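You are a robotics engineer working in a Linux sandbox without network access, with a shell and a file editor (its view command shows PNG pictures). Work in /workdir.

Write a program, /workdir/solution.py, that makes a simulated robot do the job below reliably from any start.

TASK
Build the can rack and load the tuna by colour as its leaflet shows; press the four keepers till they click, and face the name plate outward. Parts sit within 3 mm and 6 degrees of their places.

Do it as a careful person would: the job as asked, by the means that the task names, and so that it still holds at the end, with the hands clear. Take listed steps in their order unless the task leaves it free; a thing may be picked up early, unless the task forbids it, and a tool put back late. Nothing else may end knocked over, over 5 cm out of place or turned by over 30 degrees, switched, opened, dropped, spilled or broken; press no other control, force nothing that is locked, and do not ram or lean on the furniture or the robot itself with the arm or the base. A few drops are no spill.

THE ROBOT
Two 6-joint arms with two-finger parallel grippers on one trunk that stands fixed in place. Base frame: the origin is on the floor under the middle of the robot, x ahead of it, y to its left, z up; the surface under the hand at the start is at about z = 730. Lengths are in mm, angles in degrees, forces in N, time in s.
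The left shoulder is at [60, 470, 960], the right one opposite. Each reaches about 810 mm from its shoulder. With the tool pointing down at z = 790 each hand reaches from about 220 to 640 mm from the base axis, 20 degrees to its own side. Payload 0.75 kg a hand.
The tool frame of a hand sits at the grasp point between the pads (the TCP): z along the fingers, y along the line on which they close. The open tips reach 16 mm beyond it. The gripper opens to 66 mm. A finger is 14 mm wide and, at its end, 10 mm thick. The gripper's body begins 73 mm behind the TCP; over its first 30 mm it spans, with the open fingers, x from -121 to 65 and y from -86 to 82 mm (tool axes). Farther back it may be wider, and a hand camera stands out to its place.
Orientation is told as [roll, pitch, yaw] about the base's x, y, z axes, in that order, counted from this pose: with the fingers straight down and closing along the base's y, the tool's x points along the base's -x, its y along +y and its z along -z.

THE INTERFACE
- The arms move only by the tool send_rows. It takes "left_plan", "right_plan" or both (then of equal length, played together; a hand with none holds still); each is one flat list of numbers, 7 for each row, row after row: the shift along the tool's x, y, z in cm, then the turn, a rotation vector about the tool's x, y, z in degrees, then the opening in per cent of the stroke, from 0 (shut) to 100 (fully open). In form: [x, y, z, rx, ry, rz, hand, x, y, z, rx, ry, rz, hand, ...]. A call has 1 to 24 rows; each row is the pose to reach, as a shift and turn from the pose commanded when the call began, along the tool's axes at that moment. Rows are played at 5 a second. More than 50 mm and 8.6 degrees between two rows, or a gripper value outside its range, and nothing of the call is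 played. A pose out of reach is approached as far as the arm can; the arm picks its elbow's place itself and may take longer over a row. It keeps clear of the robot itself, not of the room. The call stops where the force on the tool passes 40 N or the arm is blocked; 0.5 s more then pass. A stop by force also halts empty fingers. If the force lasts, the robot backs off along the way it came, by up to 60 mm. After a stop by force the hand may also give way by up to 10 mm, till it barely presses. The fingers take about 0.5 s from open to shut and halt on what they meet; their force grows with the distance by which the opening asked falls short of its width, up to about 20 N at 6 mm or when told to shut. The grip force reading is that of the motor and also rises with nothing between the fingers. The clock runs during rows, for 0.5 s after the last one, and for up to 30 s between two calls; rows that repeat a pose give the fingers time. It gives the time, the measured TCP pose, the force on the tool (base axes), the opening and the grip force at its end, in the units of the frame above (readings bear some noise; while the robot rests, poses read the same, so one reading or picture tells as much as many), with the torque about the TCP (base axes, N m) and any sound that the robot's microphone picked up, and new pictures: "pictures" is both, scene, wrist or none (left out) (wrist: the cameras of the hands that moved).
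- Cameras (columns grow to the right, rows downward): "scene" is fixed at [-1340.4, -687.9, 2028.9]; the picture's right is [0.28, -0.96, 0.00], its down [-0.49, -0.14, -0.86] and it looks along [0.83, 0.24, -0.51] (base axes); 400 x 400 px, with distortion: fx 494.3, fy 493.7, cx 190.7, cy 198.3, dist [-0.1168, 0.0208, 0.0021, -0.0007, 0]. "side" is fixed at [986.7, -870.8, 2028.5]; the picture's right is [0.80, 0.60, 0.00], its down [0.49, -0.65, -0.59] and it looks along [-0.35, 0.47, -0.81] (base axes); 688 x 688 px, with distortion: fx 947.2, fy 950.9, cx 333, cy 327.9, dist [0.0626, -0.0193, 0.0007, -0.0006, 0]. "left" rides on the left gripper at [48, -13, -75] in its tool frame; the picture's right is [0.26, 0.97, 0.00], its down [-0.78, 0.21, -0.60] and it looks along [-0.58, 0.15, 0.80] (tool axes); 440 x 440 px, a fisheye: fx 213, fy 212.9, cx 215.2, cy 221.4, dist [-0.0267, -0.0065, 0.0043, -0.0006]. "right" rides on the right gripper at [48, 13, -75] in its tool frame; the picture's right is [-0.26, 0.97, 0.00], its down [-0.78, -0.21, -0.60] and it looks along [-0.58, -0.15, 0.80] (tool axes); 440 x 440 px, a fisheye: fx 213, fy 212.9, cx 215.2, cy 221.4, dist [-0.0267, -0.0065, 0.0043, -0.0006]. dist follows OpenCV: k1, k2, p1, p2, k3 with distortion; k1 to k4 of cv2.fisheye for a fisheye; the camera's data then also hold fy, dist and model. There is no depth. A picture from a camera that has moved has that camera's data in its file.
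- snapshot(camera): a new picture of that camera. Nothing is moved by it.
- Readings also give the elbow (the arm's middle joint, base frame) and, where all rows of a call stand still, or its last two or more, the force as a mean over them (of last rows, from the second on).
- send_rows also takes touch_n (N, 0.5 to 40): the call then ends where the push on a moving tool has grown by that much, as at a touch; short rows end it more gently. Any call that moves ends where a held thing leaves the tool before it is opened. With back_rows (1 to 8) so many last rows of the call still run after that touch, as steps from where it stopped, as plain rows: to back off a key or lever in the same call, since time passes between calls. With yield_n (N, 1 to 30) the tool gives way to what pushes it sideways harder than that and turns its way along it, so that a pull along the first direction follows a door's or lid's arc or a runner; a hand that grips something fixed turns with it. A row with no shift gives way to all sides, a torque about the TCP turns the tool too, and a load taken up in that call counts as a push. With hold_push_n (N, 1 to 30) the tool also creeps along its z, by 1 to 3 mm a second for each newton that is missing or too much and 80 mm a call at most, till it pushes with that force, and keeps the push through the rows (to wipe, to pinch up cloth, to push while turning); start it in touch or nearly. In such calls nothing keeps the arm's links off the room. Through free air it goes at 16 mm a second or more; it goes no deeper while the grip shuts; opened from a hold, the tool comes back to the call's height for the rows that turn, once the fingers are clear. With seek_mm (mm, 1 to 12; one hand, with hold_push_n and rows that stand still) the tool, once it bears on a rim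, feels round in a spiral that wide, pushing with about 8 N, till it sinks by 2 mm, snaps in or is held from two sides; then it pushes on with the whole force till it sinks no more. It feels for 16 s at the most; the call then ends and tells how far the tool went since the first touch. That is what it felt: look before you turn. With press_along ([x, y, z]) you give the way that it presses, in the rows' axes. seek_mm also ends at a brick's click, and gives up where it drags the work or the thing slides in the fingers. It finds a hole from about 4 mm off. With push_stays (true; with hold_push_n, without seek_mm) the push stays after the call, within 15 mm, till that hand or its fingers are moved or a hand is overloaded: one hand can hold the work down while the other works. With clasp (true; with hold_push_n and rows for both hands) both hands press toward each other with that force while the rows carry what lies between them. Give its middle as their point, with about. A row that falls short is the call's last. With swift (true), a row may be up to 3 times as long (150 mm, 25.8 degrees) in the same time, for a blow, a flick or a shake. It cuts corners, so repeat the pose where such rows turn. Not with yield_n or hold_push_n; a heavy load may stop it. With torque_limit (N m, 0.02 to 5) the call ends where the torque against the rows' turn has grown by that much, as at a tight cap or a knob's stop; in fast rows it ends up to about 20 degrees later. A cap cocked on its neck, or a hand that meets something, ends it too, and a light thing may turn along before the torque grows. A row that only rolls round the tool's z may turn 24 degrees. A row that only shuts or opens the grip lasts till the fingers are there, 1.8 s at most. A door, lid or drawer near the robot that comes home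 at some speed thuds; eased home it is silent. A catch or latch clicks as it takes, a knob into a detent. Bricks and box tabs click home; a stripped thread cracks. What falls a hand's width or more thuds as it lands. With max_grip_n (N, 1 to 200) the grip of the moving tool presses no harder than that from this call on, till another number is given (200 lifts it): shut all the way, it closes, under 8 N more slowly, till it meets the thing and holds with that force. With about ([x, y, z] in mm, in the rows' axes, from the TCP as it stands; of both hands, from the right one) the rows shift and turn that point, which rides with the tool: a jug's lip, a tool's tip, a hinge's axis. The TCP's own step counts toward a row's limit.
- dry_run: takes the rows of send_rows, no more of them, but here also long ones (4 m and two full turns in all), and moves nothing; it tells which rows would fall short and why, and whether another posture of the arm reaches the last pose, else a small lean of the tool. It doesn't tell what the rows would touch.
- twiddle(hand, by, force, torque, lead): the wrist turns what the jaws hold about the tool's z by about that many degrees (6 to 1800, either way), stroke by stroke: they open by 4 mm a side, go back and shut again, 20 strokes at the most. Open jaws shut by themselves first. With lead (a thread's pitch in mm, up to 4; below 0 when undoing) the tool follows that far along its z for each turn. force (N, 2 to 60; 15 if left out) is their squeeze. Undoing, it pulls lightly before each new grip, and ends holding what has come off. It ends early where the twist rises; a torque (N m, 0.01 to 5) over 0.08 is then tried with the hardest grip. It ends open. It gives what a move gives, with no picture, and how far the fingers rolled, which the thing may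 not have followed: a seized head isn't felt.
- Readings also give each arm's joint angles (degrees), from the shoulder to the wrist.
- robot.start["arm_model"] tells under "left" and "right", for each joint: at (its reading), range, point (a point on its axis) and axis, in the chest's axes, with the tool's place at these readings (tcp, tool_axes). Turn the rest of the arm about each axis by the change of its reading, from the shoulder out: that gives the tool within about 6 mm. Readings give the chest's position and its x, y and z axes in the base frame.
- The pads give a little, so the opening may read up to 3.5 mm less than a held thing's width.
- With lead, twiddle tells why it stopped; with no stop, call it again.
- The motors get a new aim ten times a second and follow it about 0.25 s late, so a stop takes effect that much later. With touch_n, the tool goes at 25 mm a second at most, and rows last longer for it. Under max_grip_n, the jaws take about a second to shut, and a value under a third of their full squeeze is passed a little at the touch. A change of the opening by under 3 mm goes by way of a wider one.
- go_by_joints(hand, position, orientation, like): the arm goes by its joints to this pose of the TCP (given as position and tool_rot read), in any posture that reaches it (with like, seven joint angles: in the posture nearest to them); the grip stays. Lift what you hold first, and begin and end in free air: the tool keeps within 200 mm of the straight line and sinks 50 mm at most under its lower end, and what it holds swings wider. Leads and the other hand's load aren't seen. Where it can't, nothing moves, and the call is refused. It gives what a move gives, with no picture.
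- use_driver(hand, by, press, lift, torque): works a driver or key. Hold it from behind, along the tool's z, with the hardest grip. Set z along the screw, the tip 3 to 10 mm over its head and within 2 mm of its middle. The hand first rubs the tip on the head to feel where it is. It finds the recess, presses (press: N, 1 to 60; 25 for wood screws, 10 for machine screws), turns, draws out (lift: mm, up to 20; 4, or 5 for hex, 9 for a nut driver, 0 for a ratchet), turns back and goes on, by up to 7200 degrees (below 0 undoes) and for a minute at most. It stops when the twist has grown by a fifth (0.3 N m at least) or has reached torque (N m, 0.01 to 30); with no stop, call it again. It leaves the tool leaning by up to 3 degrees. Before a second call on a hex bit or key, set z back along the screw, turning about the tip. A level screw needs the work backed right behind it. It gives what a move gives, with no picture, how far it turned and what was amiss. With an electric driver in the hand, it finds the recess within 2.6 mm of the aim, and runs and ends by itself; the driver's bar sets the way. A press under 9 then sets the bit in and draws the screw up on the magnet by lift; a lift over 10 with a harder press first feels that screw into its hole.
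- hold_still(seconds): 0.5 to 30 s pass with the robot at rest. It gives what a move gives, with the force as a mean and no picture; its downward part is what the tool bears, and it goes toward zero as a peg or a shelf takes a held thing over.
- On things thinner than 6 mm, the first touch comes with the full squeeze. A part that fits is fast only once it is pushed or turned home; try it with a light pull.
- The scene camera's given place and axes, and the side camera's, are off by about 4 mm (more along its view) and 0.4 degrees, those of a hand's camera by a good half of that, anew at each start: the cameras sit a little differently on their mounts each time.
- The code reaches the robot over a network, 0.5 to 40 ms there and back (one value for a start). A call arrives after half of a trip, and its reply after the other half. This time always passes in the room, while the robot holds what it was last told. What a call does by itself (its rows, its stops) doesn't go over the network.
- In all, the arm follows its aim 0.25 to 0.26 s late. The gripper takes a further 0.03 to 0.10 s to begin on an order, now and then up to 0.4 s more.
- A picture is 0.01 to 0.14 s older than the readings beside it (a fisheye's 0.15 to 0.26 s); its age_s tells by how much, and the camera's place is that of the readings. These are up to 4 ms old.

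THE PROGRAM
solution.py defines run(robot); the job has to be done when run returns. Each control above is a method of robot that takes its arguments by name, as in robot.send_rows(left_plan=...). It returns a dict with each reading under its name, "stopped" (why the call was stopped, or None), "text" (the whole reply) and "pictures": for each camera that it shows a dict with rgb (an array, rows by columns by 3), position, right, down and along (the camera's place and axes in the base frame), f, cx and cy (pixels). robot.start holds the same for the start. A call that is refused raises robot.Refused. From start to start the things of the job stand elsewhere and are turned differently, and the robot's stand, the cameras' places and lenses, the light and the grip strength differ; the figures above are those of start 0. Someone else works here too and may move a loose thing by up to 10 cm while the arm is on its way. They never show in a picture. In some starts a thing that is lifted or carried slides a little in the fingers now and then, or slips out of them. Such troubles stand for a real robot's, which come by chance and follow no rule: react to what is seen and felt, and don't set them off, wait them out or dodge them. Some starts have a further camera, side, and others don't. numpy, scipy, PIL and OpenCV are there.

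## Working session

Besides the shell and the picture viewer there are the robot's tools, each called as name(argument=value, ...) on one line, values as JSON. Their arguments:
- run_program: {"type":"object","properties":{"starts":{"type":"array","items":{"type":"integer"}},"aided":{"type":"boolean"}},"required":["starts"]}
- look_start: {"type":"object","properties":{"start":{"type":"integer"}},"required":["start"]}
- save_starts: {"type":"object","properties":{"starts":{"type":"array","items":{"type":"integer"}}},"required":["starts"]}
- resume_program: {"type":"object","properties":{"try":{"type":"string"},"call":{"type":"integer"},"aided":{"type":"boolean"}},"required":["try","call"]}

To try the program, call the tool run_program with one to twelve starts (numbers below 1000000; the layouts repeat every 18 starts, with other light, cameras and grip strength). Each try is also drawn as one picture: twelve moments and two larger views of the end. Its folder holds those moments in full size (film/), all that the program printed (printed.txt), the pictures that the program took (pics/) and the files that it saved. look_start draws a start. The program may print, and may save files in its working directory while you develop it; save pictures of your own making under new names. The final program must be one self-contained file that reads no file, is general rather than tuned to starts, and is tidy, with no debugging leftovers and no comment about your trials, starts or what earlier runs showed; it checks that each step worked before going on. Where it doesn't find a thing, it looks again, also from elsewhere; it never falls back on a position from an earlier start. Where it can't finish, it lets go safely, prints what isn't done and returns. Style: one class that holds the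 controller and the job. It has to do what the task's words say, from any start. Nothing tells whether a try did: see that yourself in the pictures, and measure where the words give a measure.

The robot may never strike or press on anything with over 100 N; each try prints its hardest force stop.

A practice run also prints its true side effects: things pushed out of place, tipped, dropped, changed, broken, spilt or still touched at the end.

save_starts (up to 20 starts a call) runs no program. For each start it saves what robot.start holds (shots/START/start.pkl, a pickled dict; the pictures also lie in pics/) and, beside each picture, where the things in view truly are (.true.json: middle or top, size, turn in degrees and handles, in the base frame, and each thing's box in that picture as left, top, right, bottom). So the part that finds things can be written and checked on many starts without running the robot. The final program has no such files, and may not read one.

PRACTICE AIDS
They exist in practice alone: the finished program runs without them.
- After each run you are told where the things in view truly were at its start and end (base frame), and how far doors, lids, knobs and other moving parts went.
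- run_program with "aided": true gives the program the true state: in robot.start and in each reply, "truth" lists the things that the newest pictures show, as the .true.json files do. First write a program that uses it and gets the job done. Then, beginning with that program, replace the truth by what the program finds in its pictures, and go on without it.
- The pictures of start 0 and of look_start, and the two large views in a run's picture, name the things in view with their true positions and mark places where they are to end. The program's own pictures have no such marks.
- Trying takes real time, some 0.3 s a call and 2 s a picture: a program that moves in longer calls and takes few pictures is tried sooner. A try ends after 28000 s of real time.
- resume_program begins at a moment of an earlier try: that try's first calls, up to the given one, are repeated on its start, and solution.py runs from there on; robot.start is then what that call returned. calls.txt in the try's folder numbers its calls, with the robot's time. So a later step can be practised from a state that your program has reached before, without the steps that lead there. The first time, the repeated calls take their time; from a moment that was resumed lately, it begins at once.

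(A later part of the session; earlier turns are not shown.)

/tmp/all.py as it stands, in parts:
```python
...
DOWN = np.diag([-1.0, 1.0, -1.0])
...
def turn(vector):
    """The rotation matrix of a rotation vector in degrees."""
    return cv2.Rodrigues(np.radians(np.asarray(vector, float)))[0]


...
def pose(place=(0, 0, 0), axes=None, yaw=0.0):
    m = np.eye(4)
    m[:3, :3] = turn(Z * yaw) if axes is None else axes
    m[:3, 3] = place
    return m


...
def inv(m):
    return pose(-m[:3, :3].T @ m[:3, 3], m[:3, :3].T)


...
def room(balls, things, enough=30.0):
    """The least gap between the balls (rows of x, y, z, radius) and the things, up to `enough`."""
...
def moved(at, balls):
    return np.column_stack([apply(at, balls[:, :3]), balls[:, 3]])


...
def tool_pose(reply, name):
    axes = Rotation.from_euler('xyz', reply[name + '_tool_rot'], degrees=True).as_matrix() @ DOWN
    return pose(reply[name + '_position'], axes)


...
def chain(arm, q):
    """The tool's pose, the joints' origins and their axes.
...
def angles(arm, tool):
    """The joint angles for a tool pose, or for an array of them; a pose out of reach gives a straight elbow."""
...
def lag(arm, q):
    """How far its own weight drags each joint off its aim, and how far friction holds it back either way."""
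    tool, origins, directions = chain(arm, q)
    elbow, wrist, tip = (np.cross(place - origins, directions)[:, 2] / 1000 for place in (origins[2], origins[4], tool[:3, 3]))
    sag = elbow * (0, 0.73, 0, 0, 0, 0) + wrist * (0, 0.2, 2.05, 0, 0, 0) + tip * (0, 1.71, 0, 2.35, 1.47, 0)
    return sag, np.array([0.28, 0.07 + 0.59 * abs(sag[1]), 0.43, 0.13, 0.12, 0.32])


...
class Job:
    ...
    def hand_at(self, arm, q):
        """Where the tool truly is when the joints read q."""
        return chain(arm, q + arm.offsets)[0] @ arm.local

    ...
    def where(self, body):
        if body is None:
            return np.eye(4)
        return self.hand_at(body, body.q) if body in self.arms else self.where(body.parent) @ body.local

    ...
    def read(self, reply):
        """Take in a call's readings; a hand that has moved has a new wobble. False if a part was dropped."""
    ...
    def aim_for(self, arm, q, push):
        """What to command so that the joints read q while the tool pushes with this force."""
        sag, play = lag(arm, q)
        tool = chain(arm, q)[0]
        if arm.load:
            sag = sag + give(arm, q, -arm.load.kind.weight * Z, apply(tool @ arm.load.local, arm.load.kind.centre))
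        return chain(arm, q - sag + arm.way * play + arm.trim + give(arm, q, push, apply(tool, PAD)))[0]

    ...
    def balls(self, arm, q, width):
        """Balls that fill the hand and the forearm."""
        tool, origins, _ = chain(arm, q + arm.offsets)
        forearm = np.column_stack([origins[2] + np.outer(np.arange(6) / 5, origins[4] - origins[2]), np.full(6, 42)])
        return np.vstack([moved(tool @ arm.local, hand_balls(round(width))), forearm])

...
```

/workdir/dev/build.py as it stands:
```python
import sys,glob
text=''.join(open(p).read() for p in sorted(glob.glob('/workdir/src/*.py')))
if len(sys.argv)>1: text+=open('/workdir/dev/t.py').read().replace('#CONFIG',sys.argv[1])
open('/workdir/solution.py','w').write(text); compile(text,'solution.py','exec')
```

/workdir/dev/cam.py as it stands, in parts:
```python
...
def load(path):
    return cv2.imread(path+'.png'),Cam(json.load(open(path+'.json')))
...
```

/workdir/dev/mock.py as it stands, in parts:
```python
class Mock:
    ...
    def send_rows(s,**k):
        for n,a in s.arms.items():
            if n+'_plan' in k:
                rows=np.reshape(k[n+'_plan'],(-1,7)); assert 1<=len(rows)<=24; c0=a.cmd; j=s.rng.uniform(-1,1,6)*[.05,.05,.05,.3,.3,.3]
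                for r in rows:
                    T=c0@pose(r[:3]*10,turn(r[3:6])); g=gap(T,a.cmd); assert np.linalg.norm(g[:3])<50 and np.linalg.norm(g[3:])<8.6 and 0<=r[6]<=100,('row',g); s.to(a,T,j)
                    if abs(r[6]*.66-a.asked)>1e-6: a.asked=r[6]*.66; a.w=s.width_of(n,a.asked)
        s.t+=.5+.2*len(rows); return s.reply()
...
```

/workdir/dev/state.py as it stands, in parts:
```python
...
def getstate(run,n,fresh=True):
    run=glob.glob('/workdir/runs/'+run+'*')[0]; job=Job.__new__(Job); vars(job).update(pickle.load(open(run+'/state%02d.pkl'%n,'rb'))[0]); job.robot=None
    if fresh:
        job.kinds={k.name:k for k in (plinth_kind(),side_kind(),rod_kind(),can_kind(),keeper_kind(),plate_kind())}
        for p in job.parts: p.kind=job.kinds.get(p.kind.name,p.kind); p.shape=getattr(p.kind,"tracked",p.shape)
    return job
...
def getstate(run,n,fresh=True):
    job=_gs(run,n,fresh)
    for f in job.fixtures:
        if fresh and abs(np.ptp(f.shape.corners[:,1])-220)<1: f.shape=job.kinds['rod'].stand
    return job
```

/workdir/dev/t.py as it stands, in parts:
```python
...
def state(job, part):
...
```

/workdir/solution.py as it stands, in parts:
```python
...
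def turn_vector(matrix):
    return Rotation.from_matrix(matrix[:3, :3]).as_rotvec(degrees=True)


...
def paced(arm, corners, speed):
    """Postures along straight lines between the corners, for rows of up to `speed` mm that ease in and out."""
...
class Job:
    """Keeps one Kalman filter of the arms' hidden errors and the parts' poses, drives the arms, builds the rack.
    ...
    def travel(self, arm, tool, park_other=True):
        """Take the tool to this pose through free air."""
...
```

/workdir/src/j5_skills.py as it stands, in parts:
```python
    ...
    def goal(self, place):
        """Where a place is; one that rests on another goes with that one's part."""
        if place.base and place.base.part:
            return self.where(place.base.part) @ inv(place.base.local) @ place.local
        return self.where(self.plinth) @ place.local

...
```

```bash
cd /workdir; python - <<'E'
import pickle,numpy as np
start,rec=pickle.load(open('runs/020_start1803/rec.pkl','rb'))
for i,(name,k,r) in enumerate(rec):
    if 56<=i<=81:
        if name=='snapshot':
            t=r.get('truth') or []
            print(i+1,k,[(tuple(int(v) for v in np.round(x['centre'])),x.get('tilt')) for x in t if 'side' in x['name'] or 'plate' in x['name']])
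        else:
            key=list(k)[0]
            print(i+1,name,key,len(k[key])//7 if 'plan' in key else '', 'L',np.round(r['left_position']),np.round(r['left_tool_rot']),'F',np.round(r['left_wrist_force']),'R',np.round(r['right_position']),np.round(r['right_tool_rot']),'F',np.round(r['right_wrist_force']),r['stopped'])
E
S=1 W=3 python dev/vo.py 020_start1803 27:plate 28:plate 29:plate 31:plate 32:plate 33:plate
```

```text
57 send_rows left_plan 24 L [578.  69. 792.] [  0. -33. -89.] F [-7.  5.  8.] R [507. -20. 891.] [ -4. -39.  24.] F [ 0. -1.  0.] None
58 {'camera': 'left'} [((485, 117, 793), 0), ((505, -106, 793), 0), ((588, 14, 781), 1)]
59 {'camera': 'right'} [((485, 117, 793), 0), ((505, -106, 793), 0), ((588, 14, 781), 1)]
60 send_rows left_plan 3 L [577.  70. 801.] [ -1. -28. -88.] F [ 8. -4. -2.] R [507. -20. 891.] [ -4. -39.  24.] F [-1. -0.  0.] None
61 {'camera': 'left'} [((485, 117, 793), 0), ((505, -106, 793), 0), ((588, 14, 794), 3)]
62 {'camera': 'right'} [((485, 117, 793), 0), ((505, -106, 793), 0), ((582, 18, 783), 4)]
63 send_rows left_plan 2 L [581.  65. 821.] [  1. -28. -89.] F [ 9. -4. -2.] R [507. -20. 890.] [ -4. -39.  24.] F [-1. -1.  1.] None
64 {'camera': 'left'} [((485, 117, 793), 0), ((505, -106, 793), 0), ((585, 14, 803), 3)]
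65 {'camera': 'right'} [((485, 117, 793), 0), ((505, -106, 793), 0), ((585, 14, 803), 3)]
66 send_rows left_plan 4 L [579.  66. 835.] [  0. -28. -89.] F [-6.  3.  0.] R [507. -20. 890.] [ -4. -39.  24.] F [-1. -0.  1.] None
67 send_rows right_plan 19 L [580.  66. 835.] [  0. -28. -89.] F [ 3. -2. -1.] R [ 399. -402. 1009.] [-4.  0.  1.] F [5. 2. 2.] None
68 send_rows left_plan 15 L [422.  68. 930.] [-66. -27. -46.] F [ 2.  0. -4.] R [ 398. -403. 1009.] [-4.  0.  1.] F [4. 2. 0.] None
69 {'camera': 'left'} [((485, 117, 794), 0), ((492, -109, 814), 17), ((432, 8, 940), 58)]
70 send_rows right_plan 24 L [423.  67. 934.] [-66. -27. -46.] F [ 2. -0. -3.] R [468. -72. 950.] [ -65.   29. -133.] F [-2. -2.  1.] None
71 send_rows right_plan 2 L [423.  67. 934.] [-66. -28. -46.] F [ 1. -1. -4.] R [467. -67. 949.] [ -67.   27. -135.] F [-10.  -5.   2.] None
72 {'camera': 'right'} [((485, 118, 794), 1), ((494, -108, 811), 14), ((433, 7, 944), 58)]
73 send_rows right_plan 9 L [424.  68. 935.] [-66. -28. -46.] F [ 2. -1. -4.] R [427.   6. 935.] [ -65.   27. -135.] F [-7. -6.  1.] None
74 {'camera': 'right'} [((485, 119, 794), 2), ((495, -107, 810), 13), ((434, 7, 945), 58)]
75 send_rows right_plan 2 L [424.  68. 936.] [-66. -28. -46.] F [ 2. -0. -2.] R [430.   6. 934.] [ -65.   26. -135.] F [-10.  -7.   1.] None
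76 send_rows right_plan 2 L [424.  68. 936.] [-66. -28. -46.] F [ 3. -1. -5.] R [430.   7. 935.] [ -66.   26. -135.] F [-5. -2.  2.] None
77 send_rows left_plan 2 L [422.  66. 937.] [-66. -28. -46.] F [ 3. -1. -2.] R [431.   6. 934.] [ -65.   26. -135.] F [-4. -3.  1.] None
78 send_rows left_plan 6 L [451. 115. 956.] [-66. -27. -46.] F [-1. -2. -3.] R [431.   6. 934.] [ -65.   26. -135.] F [-7. -4.  1.] None
79 send_rows left_plan 19 L [ 394.  408. 1013.] [ 5.  2. -3.] F [ 5. -1.  1.] R [433.   4. 933.] [ -65.   26. -135.] F [-6. -4.  0.] None
80 {'camera': 'right'} [((485, 117, 793), 0), ((505, -106, 793), 0), ((437, 5, 944), 58)]
81 send_rows right_plan 4 L [ 393.  408. 1013.] [ 5.  2. -3.] F [ 5. -1.  1.] R [431. -56. 940.] [ -70.   23. -140.] F [10.  5. -2.] None
82 {'camera': 'right'} [((485, 117, 793), 0), ((505, -106, 793), 0), ((436, -55, 950), 61)]
27 plate6 share 0.62 seen 79 merit 0.62 [-0.2 -0.3  0.  -0.1  0.   0.1] sig [0.9 1.2 0.8 0.8 0.7 1. ]
27 plate6 share 0.61 seen 79 merit 0.61 [-0.5 -0.5  0.1 -0.  -0.  -0.1] sig [3.8 6.9 2.7 1.5 2.1 5.8]
27 plate6 share 0.61 seen 80 merit 0.61 [-0.6 -0.6  0.6 -0.3  0.2 -0.1] sig [10.1 21.9  8.2  4.2  6.8 19.2]
28 plate6 share 0.78 seen 79 merit 0.78 [-0.1  0.1  0.1  0.   0.1 -0.1] sig [0.7 1.1 0.8 0.9 0.6 0.8]
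29 plate6 share 0.26 seen 85 merit 0.26 [ 0.3 -1.2  0.2 -0.1  0.2  0.8] sig [1.1 1.3 0.9 0.8 0.7 1. ]
29 plate6 share 0.51 seen 78 merit 0.51 [ 2.9 -3.2  1.  -0.1  0.3  0.8] sig [4.2 6.8 2.7 1.5 2.1 5.8]
29 plate6 share 0.60 seen 77 merit 0.60 [ 2.7 -3.7  0.9  0.3  0.1 -0.1] sig [11.5 21.4  8.   4.3  6.6 19.3]
31 plate6 share 0.61 seen 118 merit 0.60 [ 0.1 -0.9  0.4  0.2  0.1  0. ] sig [1.2 1.4 1.1 1.4 1.1 1.3]
31 plate6 share 0.67 seen 117 merit 0.67 [-0.  -1.1 -0.1  0.7 -0.2 -0.6] sig [4.5 6.6 2.8 1.9 2.3 5.9]
31 plate6 share 0.66 seen 118 merit 0.66 [ 0.3 -1.  -1.1  1.6 -0.4 -0.6] sig [12.7 20.7  8.3  4.4  7.  19.2]
32 plate6 share 0.65 seen 26 merit 0.65 [-0.   0.1 -0.  -0.   0.1  0.2] sig [0.8 1.1 1.  1.  0.8 1.3]
33 plate6 share 0.48 seen 98 merit 0.47 [-1.9 -0.8 -1.  -0.4  1.   0. ] sig [1.5 1.5 1.7 1.1 1.5 0.8]
33 plate6 share 0.70 seen 95 merit 0.70 [-2.6 -1.3 -3.8 -2.6  0.3  1.2] sig [2.5 3.3 7.6 5.9 2.2 1.7]
33 plate6 share 0.81 seen 94 merit 0.81 [-2.8 -3.9 -2.9 -0.6  0.1  1.4] sig [ 6.5  7.3 23.9 19.5  5.5  5.1]
```

View /workdir/v/a.png

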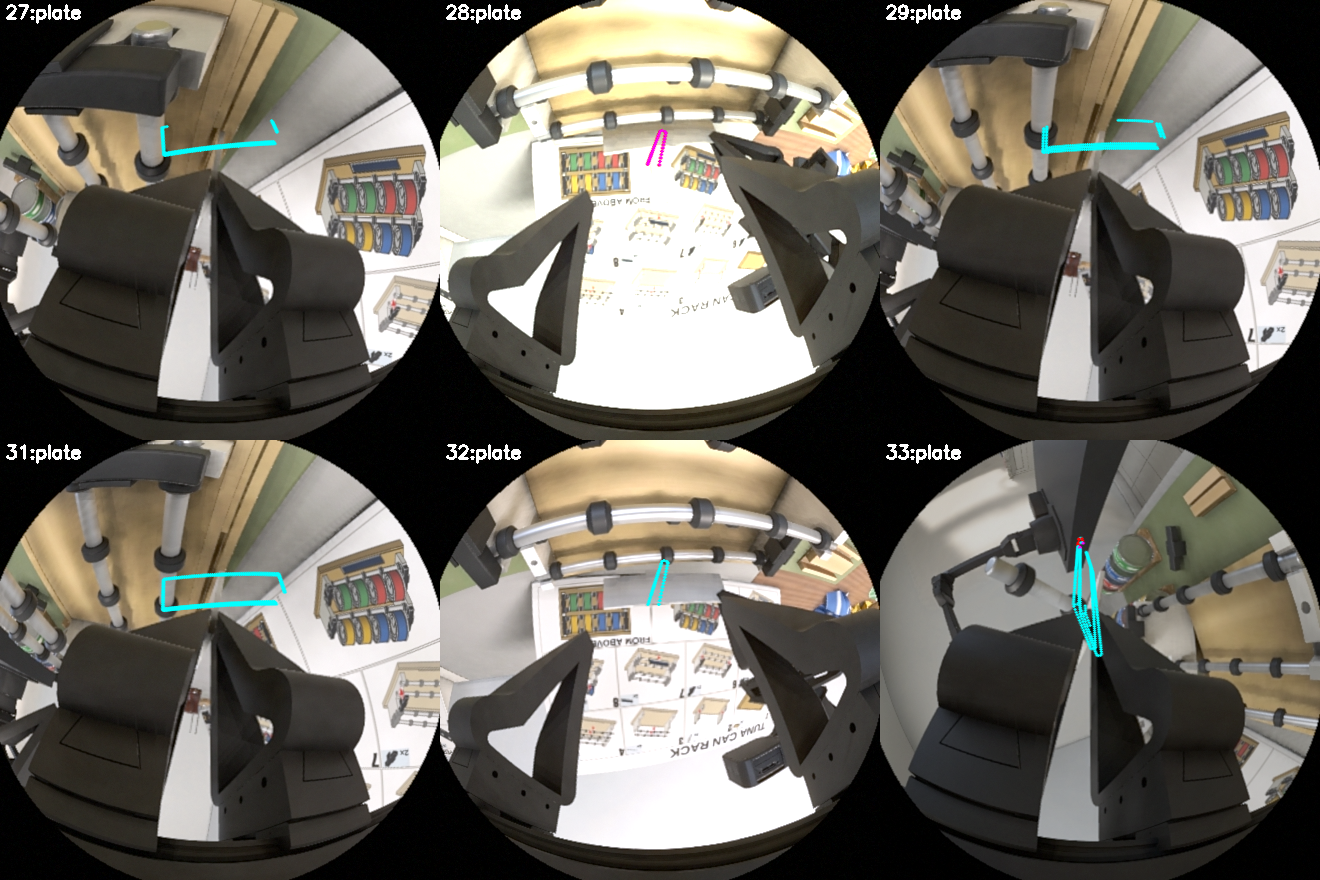

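```bash
cd /workdir; ls runs/020_start1803/p | head -5; cat > dev/u16.py <<'E'
exec(open('/workdir/dev/state.py').read())
job=getstate('018_start1803',10); run='/workdir/runs/020_start1803'
OBS,V=pickle.load(open(run+'/obs.pkl','rb')); start,rec=pickle.load(open(run+'/rec.pkl','rb'))
d=V[32]
for a,b in zip(job.arms,pickle.loads(d.job).arms): vars(a).update(vars(b))
L=job.arms[0]; goal=L.q.copy()
parts={t:(s,a) for t,s,a in d.parts}; local=inv(job.where(L))@parts['plate6'][1]
q0=angles(L,tool_pose(rec[66][2],'left')); print(q0.round(),goal.round())
rows=np.reshape(rec[67][1]['left_plan'],(-1,7)); base=chain(L,q0)[0]
plate=job.kinds['plate']
for r in [np.zeros(7),*rows]:
    q=angles(L,base@pose(r[:3]*10,turn(r[3:6]))); hb=job.balls(L,q,2); pb=moved(job.hand_at(L,q)@local,plate.balls)
    def near(b):
        g=sorted((room(b,[x],60),t) for t,x in parts.items() if t!='plate6'); return '%s %.0f'%g[0][::-1]
    print(job.hand_at(L,q)[:3,3].round(),'fingers',near(hb[:66]),'| body',near(hb[66:-6]),'| fore',near(hb[-6:]),'| plate',near(pb),pb[:,2].min().round())
E
python dev/u16.py
```

```text
369_left.json
369_left.png
372_right.json
372_right.png
374_right.json
[-31.  81.   8. -24.  76.  60.] [-28.  57.  58. -68.  87.  54.]
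[591.  62. 845.] fingers keeper29 36 | body keeper26 42 | fore can10 60 | plate rod19 23 792.0
[596.  72. 865.] fingers keeper29 44 | body can10 60 | fore can10 60 | plate keeper29 37 813.0
[595.  86. 886.] fingers can10 60 | body can10 60 | fore can10 60 | plate keeper29 38 834.0
[593.  93. 896.] fingers can10 60 | body can10 60 | fore can10 60 | plate keeper29 46 844.0
[583.  90. 895.] fingers can10 60 | body can10 60 | fore can10 60 | plate keeper29 46 844.0
[566.  85. 896.] fingers side20 56 | body can10 60 | fore can10 60 | plate keeper29 48 849.0
[549.  80. 898.] fingers side20 45 | body can10 60 | fore can10 60 | plate side20 41 854.0
[532.  76. 902.] fingers keeper26 37 | body can10 60 | fore can10 60 | plate side20 33 859.0
[515.  73. 907.] fingers keeper26 42 | body can10 60 | fore can10 60 | plate rod22 28 866.0
[500.  69. 913.] fingers keeper26 49 | body can10 60 | fore can10 60 | plate rod22 37 874.0
[485.  67. 921.] fingers keeper26 57 | body can10 60 | fore can10 60 | plate keeper26 41 884.0
[471.  65. 929.] fingers can10 60 | body can10 60 | fore can10 60 | plate keeper26 47 895.0
[459.  63. 939.] fingers can10 60 | body can10 60 | fore can10 60 | plate keeper26 59 907.0
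[447.  63. 949.] fingers can10 60 | body keeper26 52 | fore can10 60 | plate can10 60 921.0
[442.  62. 954.] fingers can10 60 | body keeper26 52 | fore can10 60 | plate can10 60 928.0
[442.  62. 954.] fingers can10 60 | body keeper26 52 | fore can10 60 | plate can10 60 928.0
```

```bash
cd /workdir; cat >> dev/u16.py <<'E'
print('right'); R=job.arms[1]
for n in (66,):
  q0=angles(R,tool_pose(rec[n-1][2],'right')); rows=np.reshape(rec[n][1]['right_plan'],(-1,7)); base=chain(R,q0)[0]
  for r in [np.zeros(7),*rows[:9]]:
    q=angles(R,base@pose(r[:3]*10,turn(r[3:6]))); hb=job.balls(R,q,66)
    print(job.hand_at(R,q)[:3,3].round(),'fingers',near(hb[:66]),'| body',near(hb[66:-6]),'| fore',near(hb[-6:]))
print({t:a[:3,3].round().tolist() for t,(s,a) in parts.items() if 'can' not in t})
E
python dev/u16.py | sed -n '18,40p'; ls runs/020_start1803/film runs/018_start1803/film; python - <<'E'
import cv2,glob,numpy as np
f=sorted(glob.glob('/workdir/runs/020_start1803/film/*.png')); print([cv2.imread(x).shape for x in f][:3])
ims=[cv2.resize(cv2.imread(f[k])[200:560,100:500],None,fx=1.7,fy=1.7,interpolation=cv2.INTER_CUBIC) for k in (0,4,6,8)]
cv2.imwrite('/workdir/v/a.png',np.vstack([np.hstack(ims[:2]),np.hstack(ims[2:])]))
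E
```

```text
right
[515. -28. 890.] fingers keeper25 33 | body can10 60 | fore can10 60
[521. -45. 907.] fingers keeper25 42 | body can10 60 | fore can10 60
[528. -73. 915.] fingers keeper25 50 | body can10 60 | fore can10 60
[ 532. -100.  923.] fingers keeper25 57 | body can10 60 | fore can10 60
[ 533. -128.  931.] fingers can10 60 | body can10 60 | fore can10 60
[ 533. -155.  938.] fingers can10 60 | body can10 60 | fore can10 60
[ 531. -181.  945.] fingers can10 60 | body can10 60 | fore can10 60
[ 527. -206.  952.] fingers can10 60 | body can10 60 | fore can10 60
[ 521. -231.  959.] fingers can10 60 | body can10 60 | fore can10 60
[ 514. -254.  966.] fingers can10 60 | body can10 60 | fore can10 60
{'plinth4': [509.0, 2.0, 761.0], 'mat5': [441.0, 15.0, 743.0], 'plate6': [423.0, -2.0, 924.0], 'rod19': [567.0, 7.0, 785.0], 'side20': [496.0, 113.0, 750.0], 'side21': [513.0, -110.0, 749.0], 'rod22': [489.0, 1.0, 829.0], 'rod23': [441.0, -3.0, 830.0], 'rod24': [520.0, 3.0, 784.0], 'keeper25': [474.0, -113.0, 836.0], 'keeper26': [457.0, 111.0, 837.0], 'keeper28': [552.0, -106.0, 792.0], 'keeper29': [535.0, 116.0, 792.0]}
runs/018_start1803/film:
00_0s.png
01_92s.png
02_157s.png
03_229s.png
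04_351s.png
05_511s.png
06_732s.png
07_1010s.png
08_1395s.png
09_1641s.png
10_1927s.png
11_2146s.png

runs/020_start1803/film:
00_874s.png
01_874s.png
02_921s.png
03_921s.png
04_970s.png
05_970s.png
06_1024s.png
07_1024s.png
08_1083s.png
09_1083s.png
10_1105s.png
11_1105s.png
[(400, 640, 3), (400, 640, 3), (400, 640, 3)]
```

View /workdir/v/a.png

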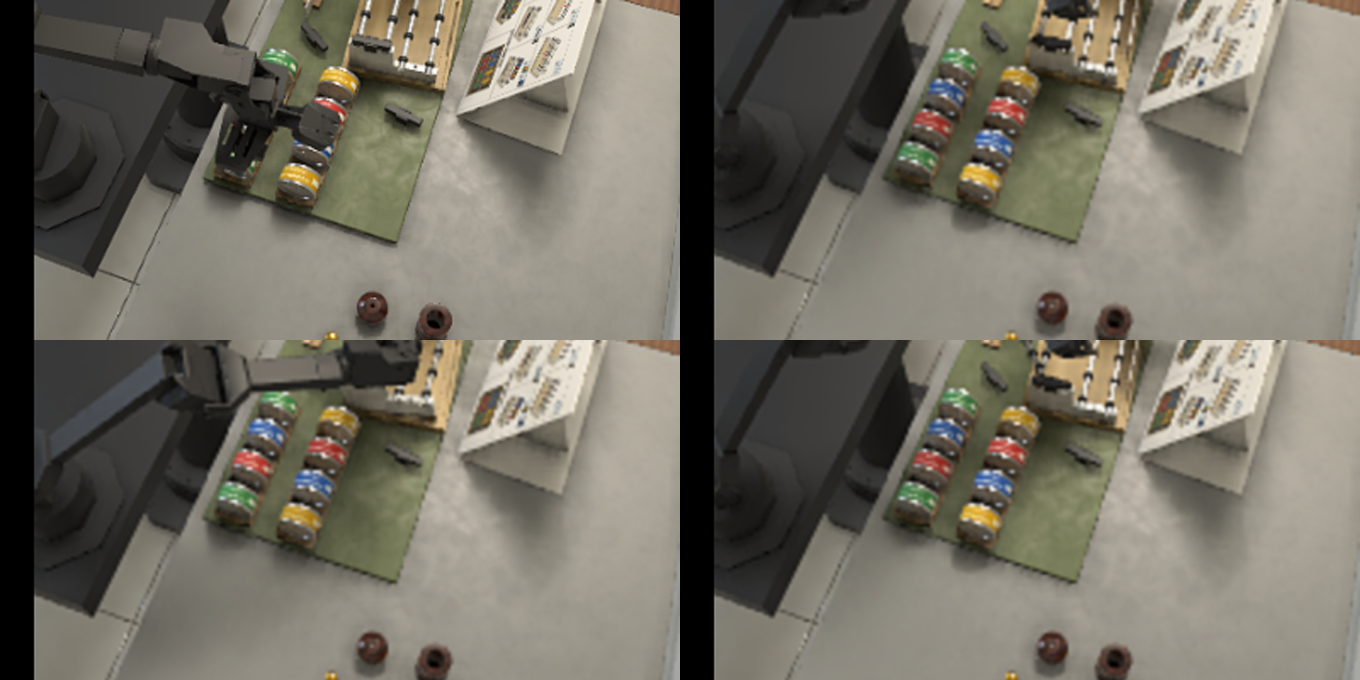

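```bash
cd /workdir; python - <<'E'
import cv2,glob,numpy as np
f=sorted(glob.glob('/workdir/runs/018_start1803/film/*.png')); g=sorted(glob.glob('/workdir/runs/020_start1803/film/*.png'))
ims=[cv2.resize(cv2.imread(x)[60:360,170:470],None,fx=2.2,fy=2.2,interpolation=cv2.INTER_CUBIC) for x in (f[7],g[0],g[6],g[11])]
cv2.imwrite('/workdir/v/a.png',np.vstack([np.hstack(ims[:2]),np.hstack(ims[2:])]))
E
grep -n "heard\|fill #[6-9]" runs/018_start1803/log.txt | cut -c1-150 | head -20
```

```text
132:176 p69   465s fill #6keeper
149:195 p77   536s   !! send_rows None ['heard: snap']
154:200 p79   540s fill #7keeper
178:231 p91   624s   !! send_rows None ['heard: snap']
183:236 p93   628s fill #8keeper
206:258 p102  706s   !! send_rows None ['heard: snap']
211:263 p104  710s fill #9keeper
251:323 p126  871s   !! send_rows None ['heard: snap']
```

View /workdir/v/a.png

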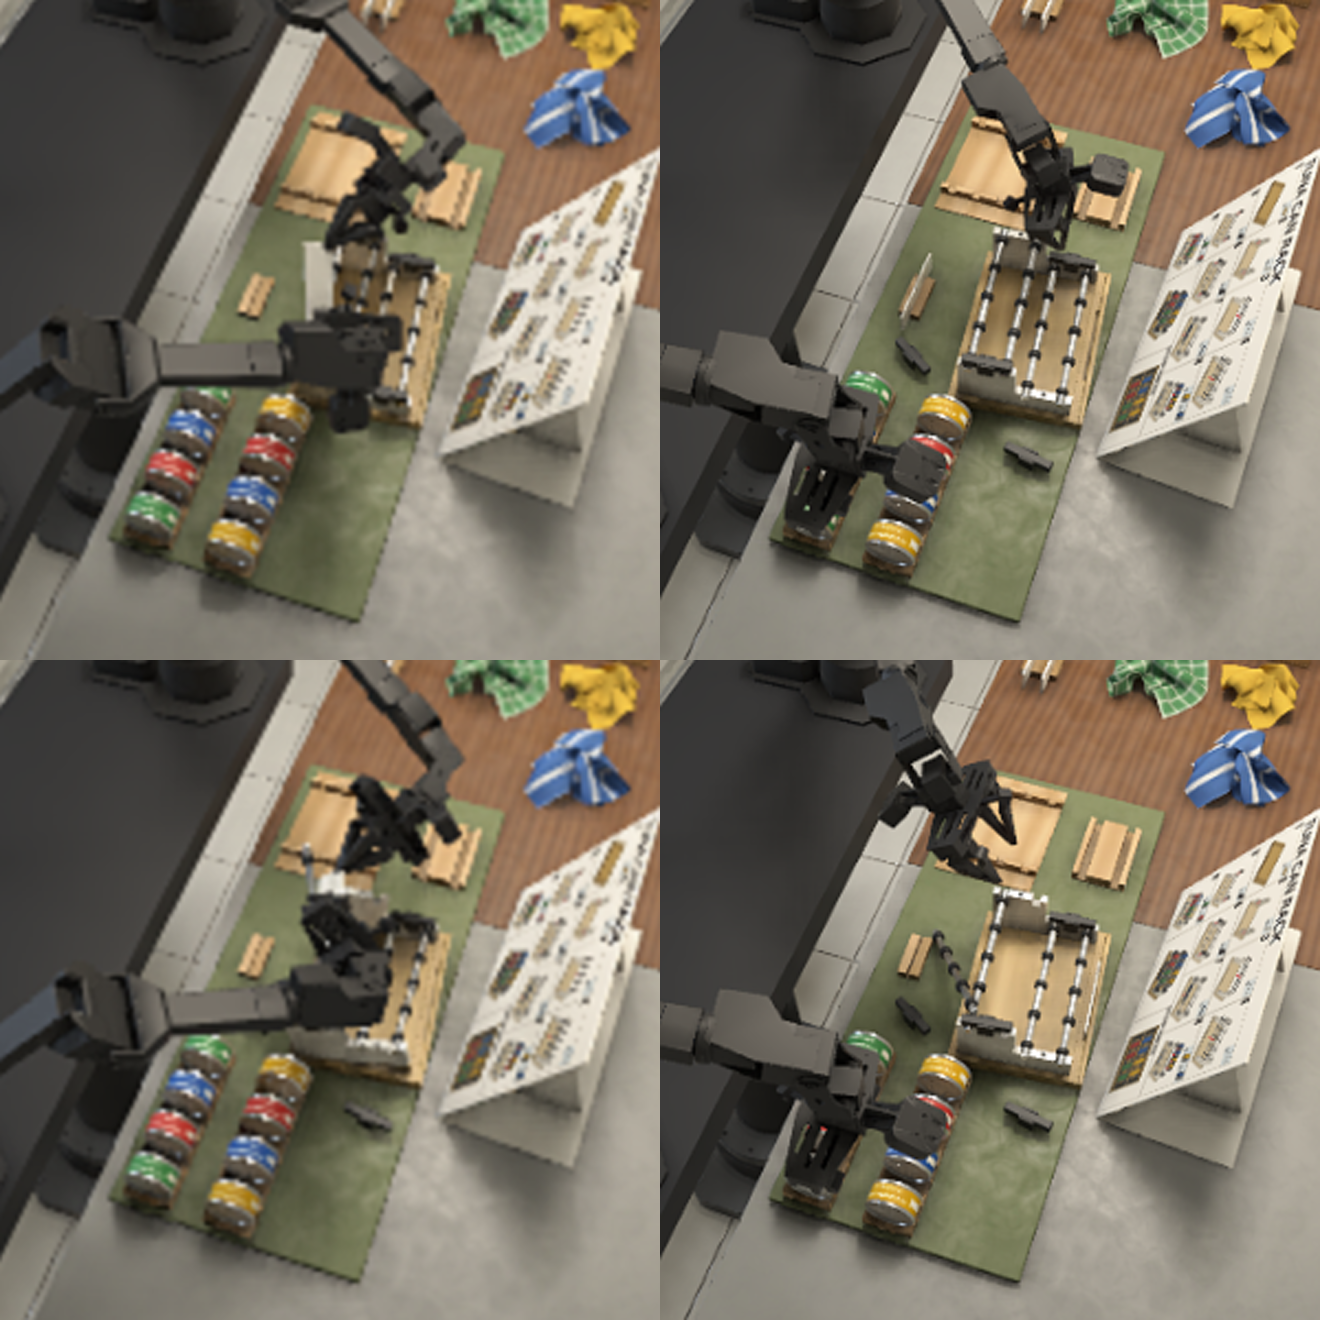

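```bash
cd /workdir; cat > dev/u17.py <<'E'
exec(open('/workdir/dev/u16.py').read().split("for r in [np.zeros(7),*rows]")[0])
def near(b):
    g=sorted((room(b,[x],60),t) for t,x in parts.items() if t!='plate6'); return '%s %.0f'%g[0][::-1]
print('times',[rec[k][2]['time'] for k in (65,66,67)], rec[66][2]['left_joint angles'], rec[67][2]['left_joint angles'])
print(rec[67][2]['text'][:300])
L.way=np.zeros(6); end=job.aim_for(L,goal,0*Z); r=rows[-1]; base=end@inv(pose(r[:3]*10,turn(r[3:6])))
print('base',base[:3,3].round(),'aim0',job.aim_for(L,q0,0*Z)[:3,3].round(),'read',chain(L,q0)[0][:3,3].round(), angles(L,base).round(1))
for r in [np.zeros(7),*rows]:
    c=angles(L,base@pose(r[:3]*10,turn(r[3:6]))); q=c+lag(L,c)[0]; hb=job.balls(L,q,2); pb=moved(job.hand_at(L,q)@local,plate.balls)
    print(q.round(),job.hand_at(L,q)[:3,3].round(),'fingers',near(hb[:66]),'| body',near(hb[66:-6]),'| plate',near(pb),pb[:,2].min().round())
E
python dev/u17.py
```

```text
[-31.  81.   8. -24.  76.  60.] [-28.  57.  58. -68.  87.  54.]
times [1004.2, 1009.9, 1013.6] [31.0, 70.2, 0.0, 18.8, 23.9, 76.0, -60.4] [28.0, 45.6, 0.0, 68.9, 67.9, 86.9, -54.2]
time: 1013.6
left_position: [421.9, 68.4, 929.8]
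left_tool_rot: [-65.9, -26.8, -45.9]
left_wrist_force: [1.6, 0.3, -4.3]
left_ft_torque: [0.13, -0.15, 0.09]
left_width: 1.8
left_grip_force: 33.2
left_joint angles: [28.0, 45.6, 0.0, 68.9, 67.9, 86.9, -54.2]
left_elbow: [285.1, 349.0, 1127.4]
right_po
base [584.  68. 838.] aim0 [585.  62. 857.] read [580.  66. 835.] [-30.7  80.    9.9 -23.9  74.2  60.8]
[-31.  81.  11. -24.  74.  61.] [591.  68. 828.] fingers rod19 27 | body keeper26 27 | plate plinth4 11 772.0
[-30.  78.  14. -24.  74.  62.] [596.  78. 848.] fingers keeper29 32 | body keeper26 46 | plate keeper29 30 794.0
[-29.  73.  20. -25.  73.  64.] [595.  91. 869.] fingers keeper29 48 | body can10 60 | plate keeper29 26 815.0
[-28.  70.  24. -25.  73.  65.] [593.  98. 879.] fingers keeper29 58 | body can10 60 | plate keeper29 30 825.0
[-28.  69.  25. -27.  74.  63.] [583.  96. 879.] fingers keeper29 58 | body can10 60 | plate keeper29 30 826.0
[-28.  68.  29. -31.  76.  62.] [566.  90. 880.] fingers side20 51 | body can10 60 | plate keeper29 32 831.0
[-28.  67.  32. -36.  77.  61.] [549.  86. 882.] fingers side20 40 | body can10 60 | plate keeper29 36 838.0
[-28.  66.  35. -40.  78.  61.] [532.  81. 887.] fingers keeper26 29 | body side20 60 | plate side20 27 844.0
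[-28.  64.  39. -44.  80.  60.] [516.  77. 892.] fingers keeper26 30 | body side20 60 | plate rod22 19 851.0
[-28.  63.  42. -49.  81.  59.] [500.  74. 899.] fingers keeper26 35 | body can10 60 | plate rod22 22 860.0
[-28.  62.  45. -53.  82.  58.] [486.  71. 907.] fingers keeper26 43 | body side20 51 | plate keeper26 35 870.0
[-28.  60.  49. -57.  84.  57.] [472.  69. 915.] fingers keeper26 53 | body side20 50 | plate keeper26 39 881.0
[-28.  59.  52. -62.  85.  56.] [459.  67. 925.] fingers can10 60 | body keeper26 38 | plate keeper26 46 894.0
[-28.  58.  56. -66.  86.  55.] [448.  66. 935.] fingers can10 60 | body keeper26 39 | plate can10 60 908.0
[-28.  57.  57. -68.  87.  54.] [442.  66. 941.] fingers can10 60 | body keeper26 39 | plate can10 60 915.0
[-28.  57.  57. -68.  87.  54.] [442.  66. 941.] fingers can10 60 | body keeper26 39 | plate can10 60 915.0
```

```bash
cd /workdir; cat > dev/u17.py <<'E'
exec(open('/workdir/dev/u16.py').read().split("for r in [np.zeros(7),*rows]")[0])
def near(b):
    g=sorted((room(b,[x],60),t) for t,x in parts.items() if t!='plate6'); return '%s %.0f'%g[0][::-1]
aim=getstate('018_start1803',10).arms[0].aim
for n,(name,k,r) in enumerate(rec[:68]):
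    if name=='go_by_joints' and k['hand']=='left': aim=pose(k['position'],Rotation.from_euler('xyz',k['orientation'],degrees=True).as_matrix()@DOWN); print('sync',n+1)
    if 'left_plan' in k:
        base=aim; rows=np.reshape(k['left_plan'],(-1,7)); aim=base@pose(rows[-1,:3]*10,turn(rows[-1,3:6]))
        if n>30: print(n+1,len(rows),'cmd',angles(L,aim).round(1),'read-cmd',(angles(L,tool_pose(r,'left'))-angles(L,aim)).round(1),(tool_pose(r,'left')-aim)[:3,3].round())
for r in [np.zeros(7),*rows]:
    c=angles(L,base@pose(r[:3]*10,turn(r[3:6]))); q=c+lag(L,c)[0]+lag(L,c)[1]*(0,1,-1,0,0,0); hb=job.balls(L,q,2); pb=moved(job.hand_at(L,q)@local,plate.balls)
    print(q.round(),job.hand_at(L,q)[:3,3].round(),'fingers',near(hb[:66]),'| body',near(hb[66:-6]),'| plate',near(pb),pb[:,2].min().round())
E
python dev/u17.py
```

```text
[-31.  81.   8. -24.  76.  60.] [-28.  57.  58. -68.  87.  54.]
35 3 cmd [-27.8  76.7  25.9 -40.2  63.   77.5] read-cmd [-0.2  0.5  1.6  0.2 -0.1 -0.1] [ -8.   2. -15.]
38 24 cmd [-29.4  78.5  24.2 -34.9  62.3  73.6] read-cmd [ 0.4 -0.3  0.9 -0.4 -0.2  0.2] [ 1.  4. -1.]
41 3 cmd [-30.3  77.7  18.8 -29.   67.9  66.5] read-cmd [ 0.4  1.1  2.1  0.1 -0.7  0.3] [ -4.   9. -25.]
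44 2 cmd [-30.3  76.1  18.1 -28.9  68.3  66.4] read-cmd [ 0.4  1.8  2.5  0.1 -0.4  0.3] [ -7.  10. -36.]
47 24 cmd [-28.9  78.4  24.2 -34.8  62.6  73.5] read-cmd [-0.4  0.2  0.4  0.2  0.1 -0.7] [-5. -2. -5.]
48 3 cmd [-28.9  78.7  24.3 -34.6  62.7  73.5] read-cmd [-0.4  0.1  0.5 -0.4 -0.2 -0.2] [-4. -3. -4.]
51 3 cmd [-28.6  74.3  26.  -36.2  63.2  74.2] read-cmd [-0.3  2.   1.   0.3 -0.3 -0.3] [ -8.   2. -29.]
54 2 cmd [-28.7  74.1  26.7 -35.7  62.5  73.4] read-cmd [-0.3  2.   0.9  0.1 -0.   0.5] [ -9.   2. -28.]
57 24 cmd [-30.1  79.3  21.5 -30.9  64.4  69.5] read-cmd [ 0.5 -0.7  1.8 -0.2 -0.8  0.3] [ 1.  5. -2.]
60 3 cmd [-31.1  80.3  12.3 -25.1  71.9  62.6] read-cmd [ 0.4  1.7  0.3 -0.   0.1  0.5] [ -2.   6. -22.]
63 2 cmd [-31.3  79.4   9.7 -24.6  73.2  61.8] read-cmd [ 0.4  1.8  1.  -0.  -0.3  0.4] [ -3.   7. -27.]
66 4 cmd [-31.3  81.1   4.7 -23.9  76.9  59.6] read-cmd [ 0.3  0.3  2.8 -0.  -0.6  0.6] [ -3.   6. -20.]
68 15 cmd [-28.6  54.7  56.  -68.7  87.4  53.7] read-cmd [ 0.6  2.2  1.6  0.8 -0.6  0.4] [  0.   7. -30.]
[-31.  84.   5. -24.  77.  60.] [589.  60. 837.] fingers rod19 30 | body keeper26 35 | plate rod19 16 783.0
[-30.  79.  11. -24.  76.  61.] [594.  70. 857.] fingers keeper29 40 | body keeper26 54 | plate rod19 33 804.0
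[-29.  73.  18. -25.  75.  63.] [593.  83. 878.] fingers keeper29 57 | body can10 60 | plate keeper29 30 825.0
[-29.  70.  21. -25.  74.  64.] [591.  91. 888.] fingers can10 60 | body can10 60 | plate keeper29 39 836.0
[-29.  70.  23. -27.  75.  63.] [582.  88. 888.] fingers can10 60 | body can10 60 | plate keeper29 39 837.0
[-29.  68.  27. -32.  76.  62.] [564.  83. 889.] fingers side20 52 | body can10 60 | plate keeper29 41 842.0
[-29.  67.  30. -36.  78.  61.] [547.  78. 892.] fingers side20 41 | body can10 60 | plate side20 39 848.0
[-29.  66.  34. -40.  79.  60.] [530.  74. 896.] fingers keeper26 35 | body can10 60 | plate rod22 32 854.0
[-29.  64.  37. -45.  80.  59.] [514.  70. 902.] fingers keeper26 39 | body can10 60 | plate rod22 24 861.0
[-29.  63.  40. -49.  82.  58.] [499.  67. 909.] fingers keeper26 44 | body can10 60 | plate rod22 32 869.0
[-29.  61.  44. -53.  83.  57.] [484.  65. 916.] fingers keeper26 53 | body can10 60 | plate keeper26 43 880.0
[-29.  60.  47. -57.  84.  56.] [470.  62. 925.] fingers can10 60 | body side20 59 | plate keeper26 46 891.0
[-29.  59.  51. -62.  85.  55.] [458.  61. 935.] fingers can10 60 | body keeper26 48 | plate keeper26 56 904.0
[-29.  57.  54. -66.  87.  54.] [446.  60. 945.] fingers can10 60 | body keeper26 48 | plate can10 60 917.0
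[-29.  57.  56. -68.  87.  54.] [441.  60. 951.] fingers can10 60 | body keeper26 49 | plate can10 60 925.0
[-29.  57.  56. -68.  87.  54.] [441.  60. 951.] fingers can10 60 | body keeper26 49 | plate can10 60 925.0
```

```bash
cd /workdir; python dev/build.py; cat >> solution.py <<'E'

import pickle
def run(robot):
    job = Job.__new__(Job); vars(job).update(pickle.load(open('/workdir/dev/s1803_10.pkl', 'rb'))[0]); job.robot = robot
    L = job.arms[0]; np.set_printoptions(suppress=True, precision=1, linewidth=200)
    def trial(a, b, speed, k):
        job.travel(L, job.hand_at(L, np.array(a, float)))
        path = paced(L, [L.q, np.array(b, float)], speed)[:k]; before = L.q
        aims = [job.aim_for(L, q, 0 * Z) for q in path]
        steps = [inv(L.aim) @ m for m in aims]; L.aim = aims[-1]
        rows = [float(x) for s in steps for x in (*s[:3, 3] / 10, *turn_vector(s), 100)]
        t0 = robot.hold_still(seconds=0.5)['time']
        r = robot.send_rows(left_plan=rows); q1 = angles(L, tool_pose(r, 'left')); p1 = np.array(r['left_position'])
        s = robot.hold_still(seconds=1.5); job.read(s)
        print(len(path), 'dt %.1f' % (r['time'] - t0), 'last step', path[-1] - ([before] + path)[-2], 'tail', q1 - L.q, p1 - s['left_position'], r['stopped'], r['left_joint angles'][3])
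    for k in (1, 2, 3): trial([-31, 72, 7, -24, 76, 60], [-29, 58, 24, -25, 74, 64], 31, k)
    for k in (2, 4): trial([-31, 72, 7, -24, 76, 60], [-29, 50, 48, -25, 74, 64], 31, k)
    trial([-31, 68, 23, -24, 66, 60], [-31, 72, 9, -25, 74, 64], 31, 3)
    for k in (3, 6): trial([-31, 50, 50, -24, 76, 60], [-29, 20, 90, -25, 74, 64], 31, k)
    for k in (3, 6): trial([-31, 20, 90, -24, 76, 60], [-29, 50, 50, -25, 74, 64], 31, k)
    trial([-31, 40, 60, -24, 76, 60], [0, 40, 60, -70, 74, 20], 31, 6)
E
```

```text
(no output)
```

resume_program(try="018_start1803", call=328, aided=true)

```text
start 1803: the program ran to its end; ended at 942 s after 44 calls; force stops 0; side effects: none; picture: runs/021_start1803/film.png
truly, at the start (base frame, mm): bamboo plinth middle [500.0, 6.0, 752.0], turned 95.0 degrees; stepped side middle [510.0, 301.0, 789.0], turned 180.0 degrees; stepped side middle [562.0, 300.0, 789.0], turned 180.0 degrees; collared rod middle [304.0, 303.0, 759.0], turned -90.0 degrees; collared rod middle [344.0, 302.0, 759.0], turned -90.0 degrees; collared rod middle [384.0, 302.0, 759.0], turned -90.0 degrees; collared rod middle [424.0, 302.0, 759.0], turned -90.0 degrees; small tuna can middle [315.0, -293.0, 778.0], turned 180.0 degrees; small tuna can middle [425.0, -231.0, 778.0], turned 180.0 degrees; small tuna can middle [316.0, -169.0, 778.0], turned 180.0 degrees; small tuna can middle [314.0, -355.0, 778.0], turned 180.0 degrees; small tuna can middle [425.0, -293.0, 778.0], turned 180.0 degrees; small tuna can middle [315.0, -231.0, 778.0], turned 180.0 degrees; small tuna can middle [426.0, -169.0, 778.0], turned 180.0 degrees; small tuna can middle [424.0, -355.0, 778.0], turned 180.0 degrees; name plate middle [319.0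, 20.0, 764.0], turned -90.0 degrees
truly, at the end (base frame, mm): bamboo plinth middle [499.0, 6.0, 752.0], turned 95.0 degrees; stepped side middle [485.0, 117.0, 794.0], turned 95.0 degrees; stepped side middle [505.0, -106.0, 794.0], turned 95.0 degrees; collared rod middle [480.0, 4.0, 830.0], turned 95.0 degrees; collared rod middle [432.0, 0.0, 830.0], turned -85.0 degrees; collared rod middle [511.0, 7.0, 785.0], turned -85.0 degrees; collared rod middle [558.0, 12.0, 785.0], turned -85.0 degrees; small tuna can middle [315.0, -293.0, 778.0], turned 180.0 degrees; small tuna can middle [425.0, -231.0, 778.0], turned 180.0 degrees; small tuna can middle [316.0, -169.0, 778.0], turned 180.0 degrees; small tuna can middle [314.0, -355.0, 778.0], turned 180.0 degrees; small tuna can middle [425.0, -293.0, 778.0], turned 180.0 degrees; small tuna can middle [315.0, -231.0, 778.0], turned 180.0 degrees; small tuna can middle [426.0, -169.0, 778.0], turned 180.0 degrees; small tuna can middle [424.0, -355.0, 778.0], turned 180.0 degrees; name plate middle [319.0, 20.0, 764.0], turned -90.0 degrees
1 dt 0.7 last step [ 0.3 -2.3  2.6 -0.2 -0.1  0.6] tail [-0.  -0.2  0.1 -0.  -0.3  0.1] [ 0.6 -0.5  2.7] None 22.7
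2 dt 0.9 last step [ 0.7 -5.2  6.1 -0.4 -0.9  1.4] tail [-0.   1.2 -0.8  0.  -0.3  0. ] [ 2.4 -1.7 -7.3] None 26.3
3 dt 1.1 last step [ 0.7 -4.8  6.  -0.4 -0.7  1.4] tail [-0.1  0.8 -0.4  0.1 -0.5 -0.1] [ 2.5 -1.7 -5.7] None 33.0
2 dt 0.9 last step [ 0.4 -4.6  8.1 -0.2 -0.3  0.8] tail [-0.   1.2 -0.8 -0.1 -0.4  0.1] [ 2.1 -1.8 -7.7] None 30.3
4 dt 1.4 last step [ 0.4 -4.5  8.3 -0.2 -0.5  0.9] tail [-0.   0.1  0.3 -0.1 -0.7  0. ] [ 1.2 -0.8 -1.7] None 47.6
3 dt 1.1 last step [-0.   1.3 -3.9 -0.2  2.1  0.9] tail [-0.   0.1 -0.5  0.1  0.1 -0.1] [ 0.8 -0.4  2.2] None 22.5
3 dt 1.2 last step [ 0.3 -4.9  6.4 -0.2 -0.3  0.7] tail [-0.   0.1 -0.3 -0.   0.1  0. ] [ 0.7 -0.5  0.8] None 77.9
6 dt 1.8 last step [ 0.3 -4.3  5.8 -0.2 -0.3  0.6] tail [-0.   0.1 -0.2  0.1  0.  -0. ] [ 0.7 -0.6  0. ] None 91.2
3 dt 1.1 last step [ 0.3  4.3 -5.6 -0.2 -0.3  0.6] tail [ 0.  -0.1  0.2  0.   0.   0. ] [-0.9  0.7 -0.5] None 87.5
6 dt 1.8 last step [ 0.3  4.3 -5.7 -0.2 -0.3  0.6] tail [-0.  -0.   0.   0.   0.3 -0.1] [-1.3  0.5 -0.1] None 70.8
6 dt 1.9 last step [ 1.9  0.   0.  -2.9 -0.1 -2.5] tail [ 0.   0.  -0.  -0.   0.2  0.1] [-0.5  0.3 -0.2] None 71.3
```

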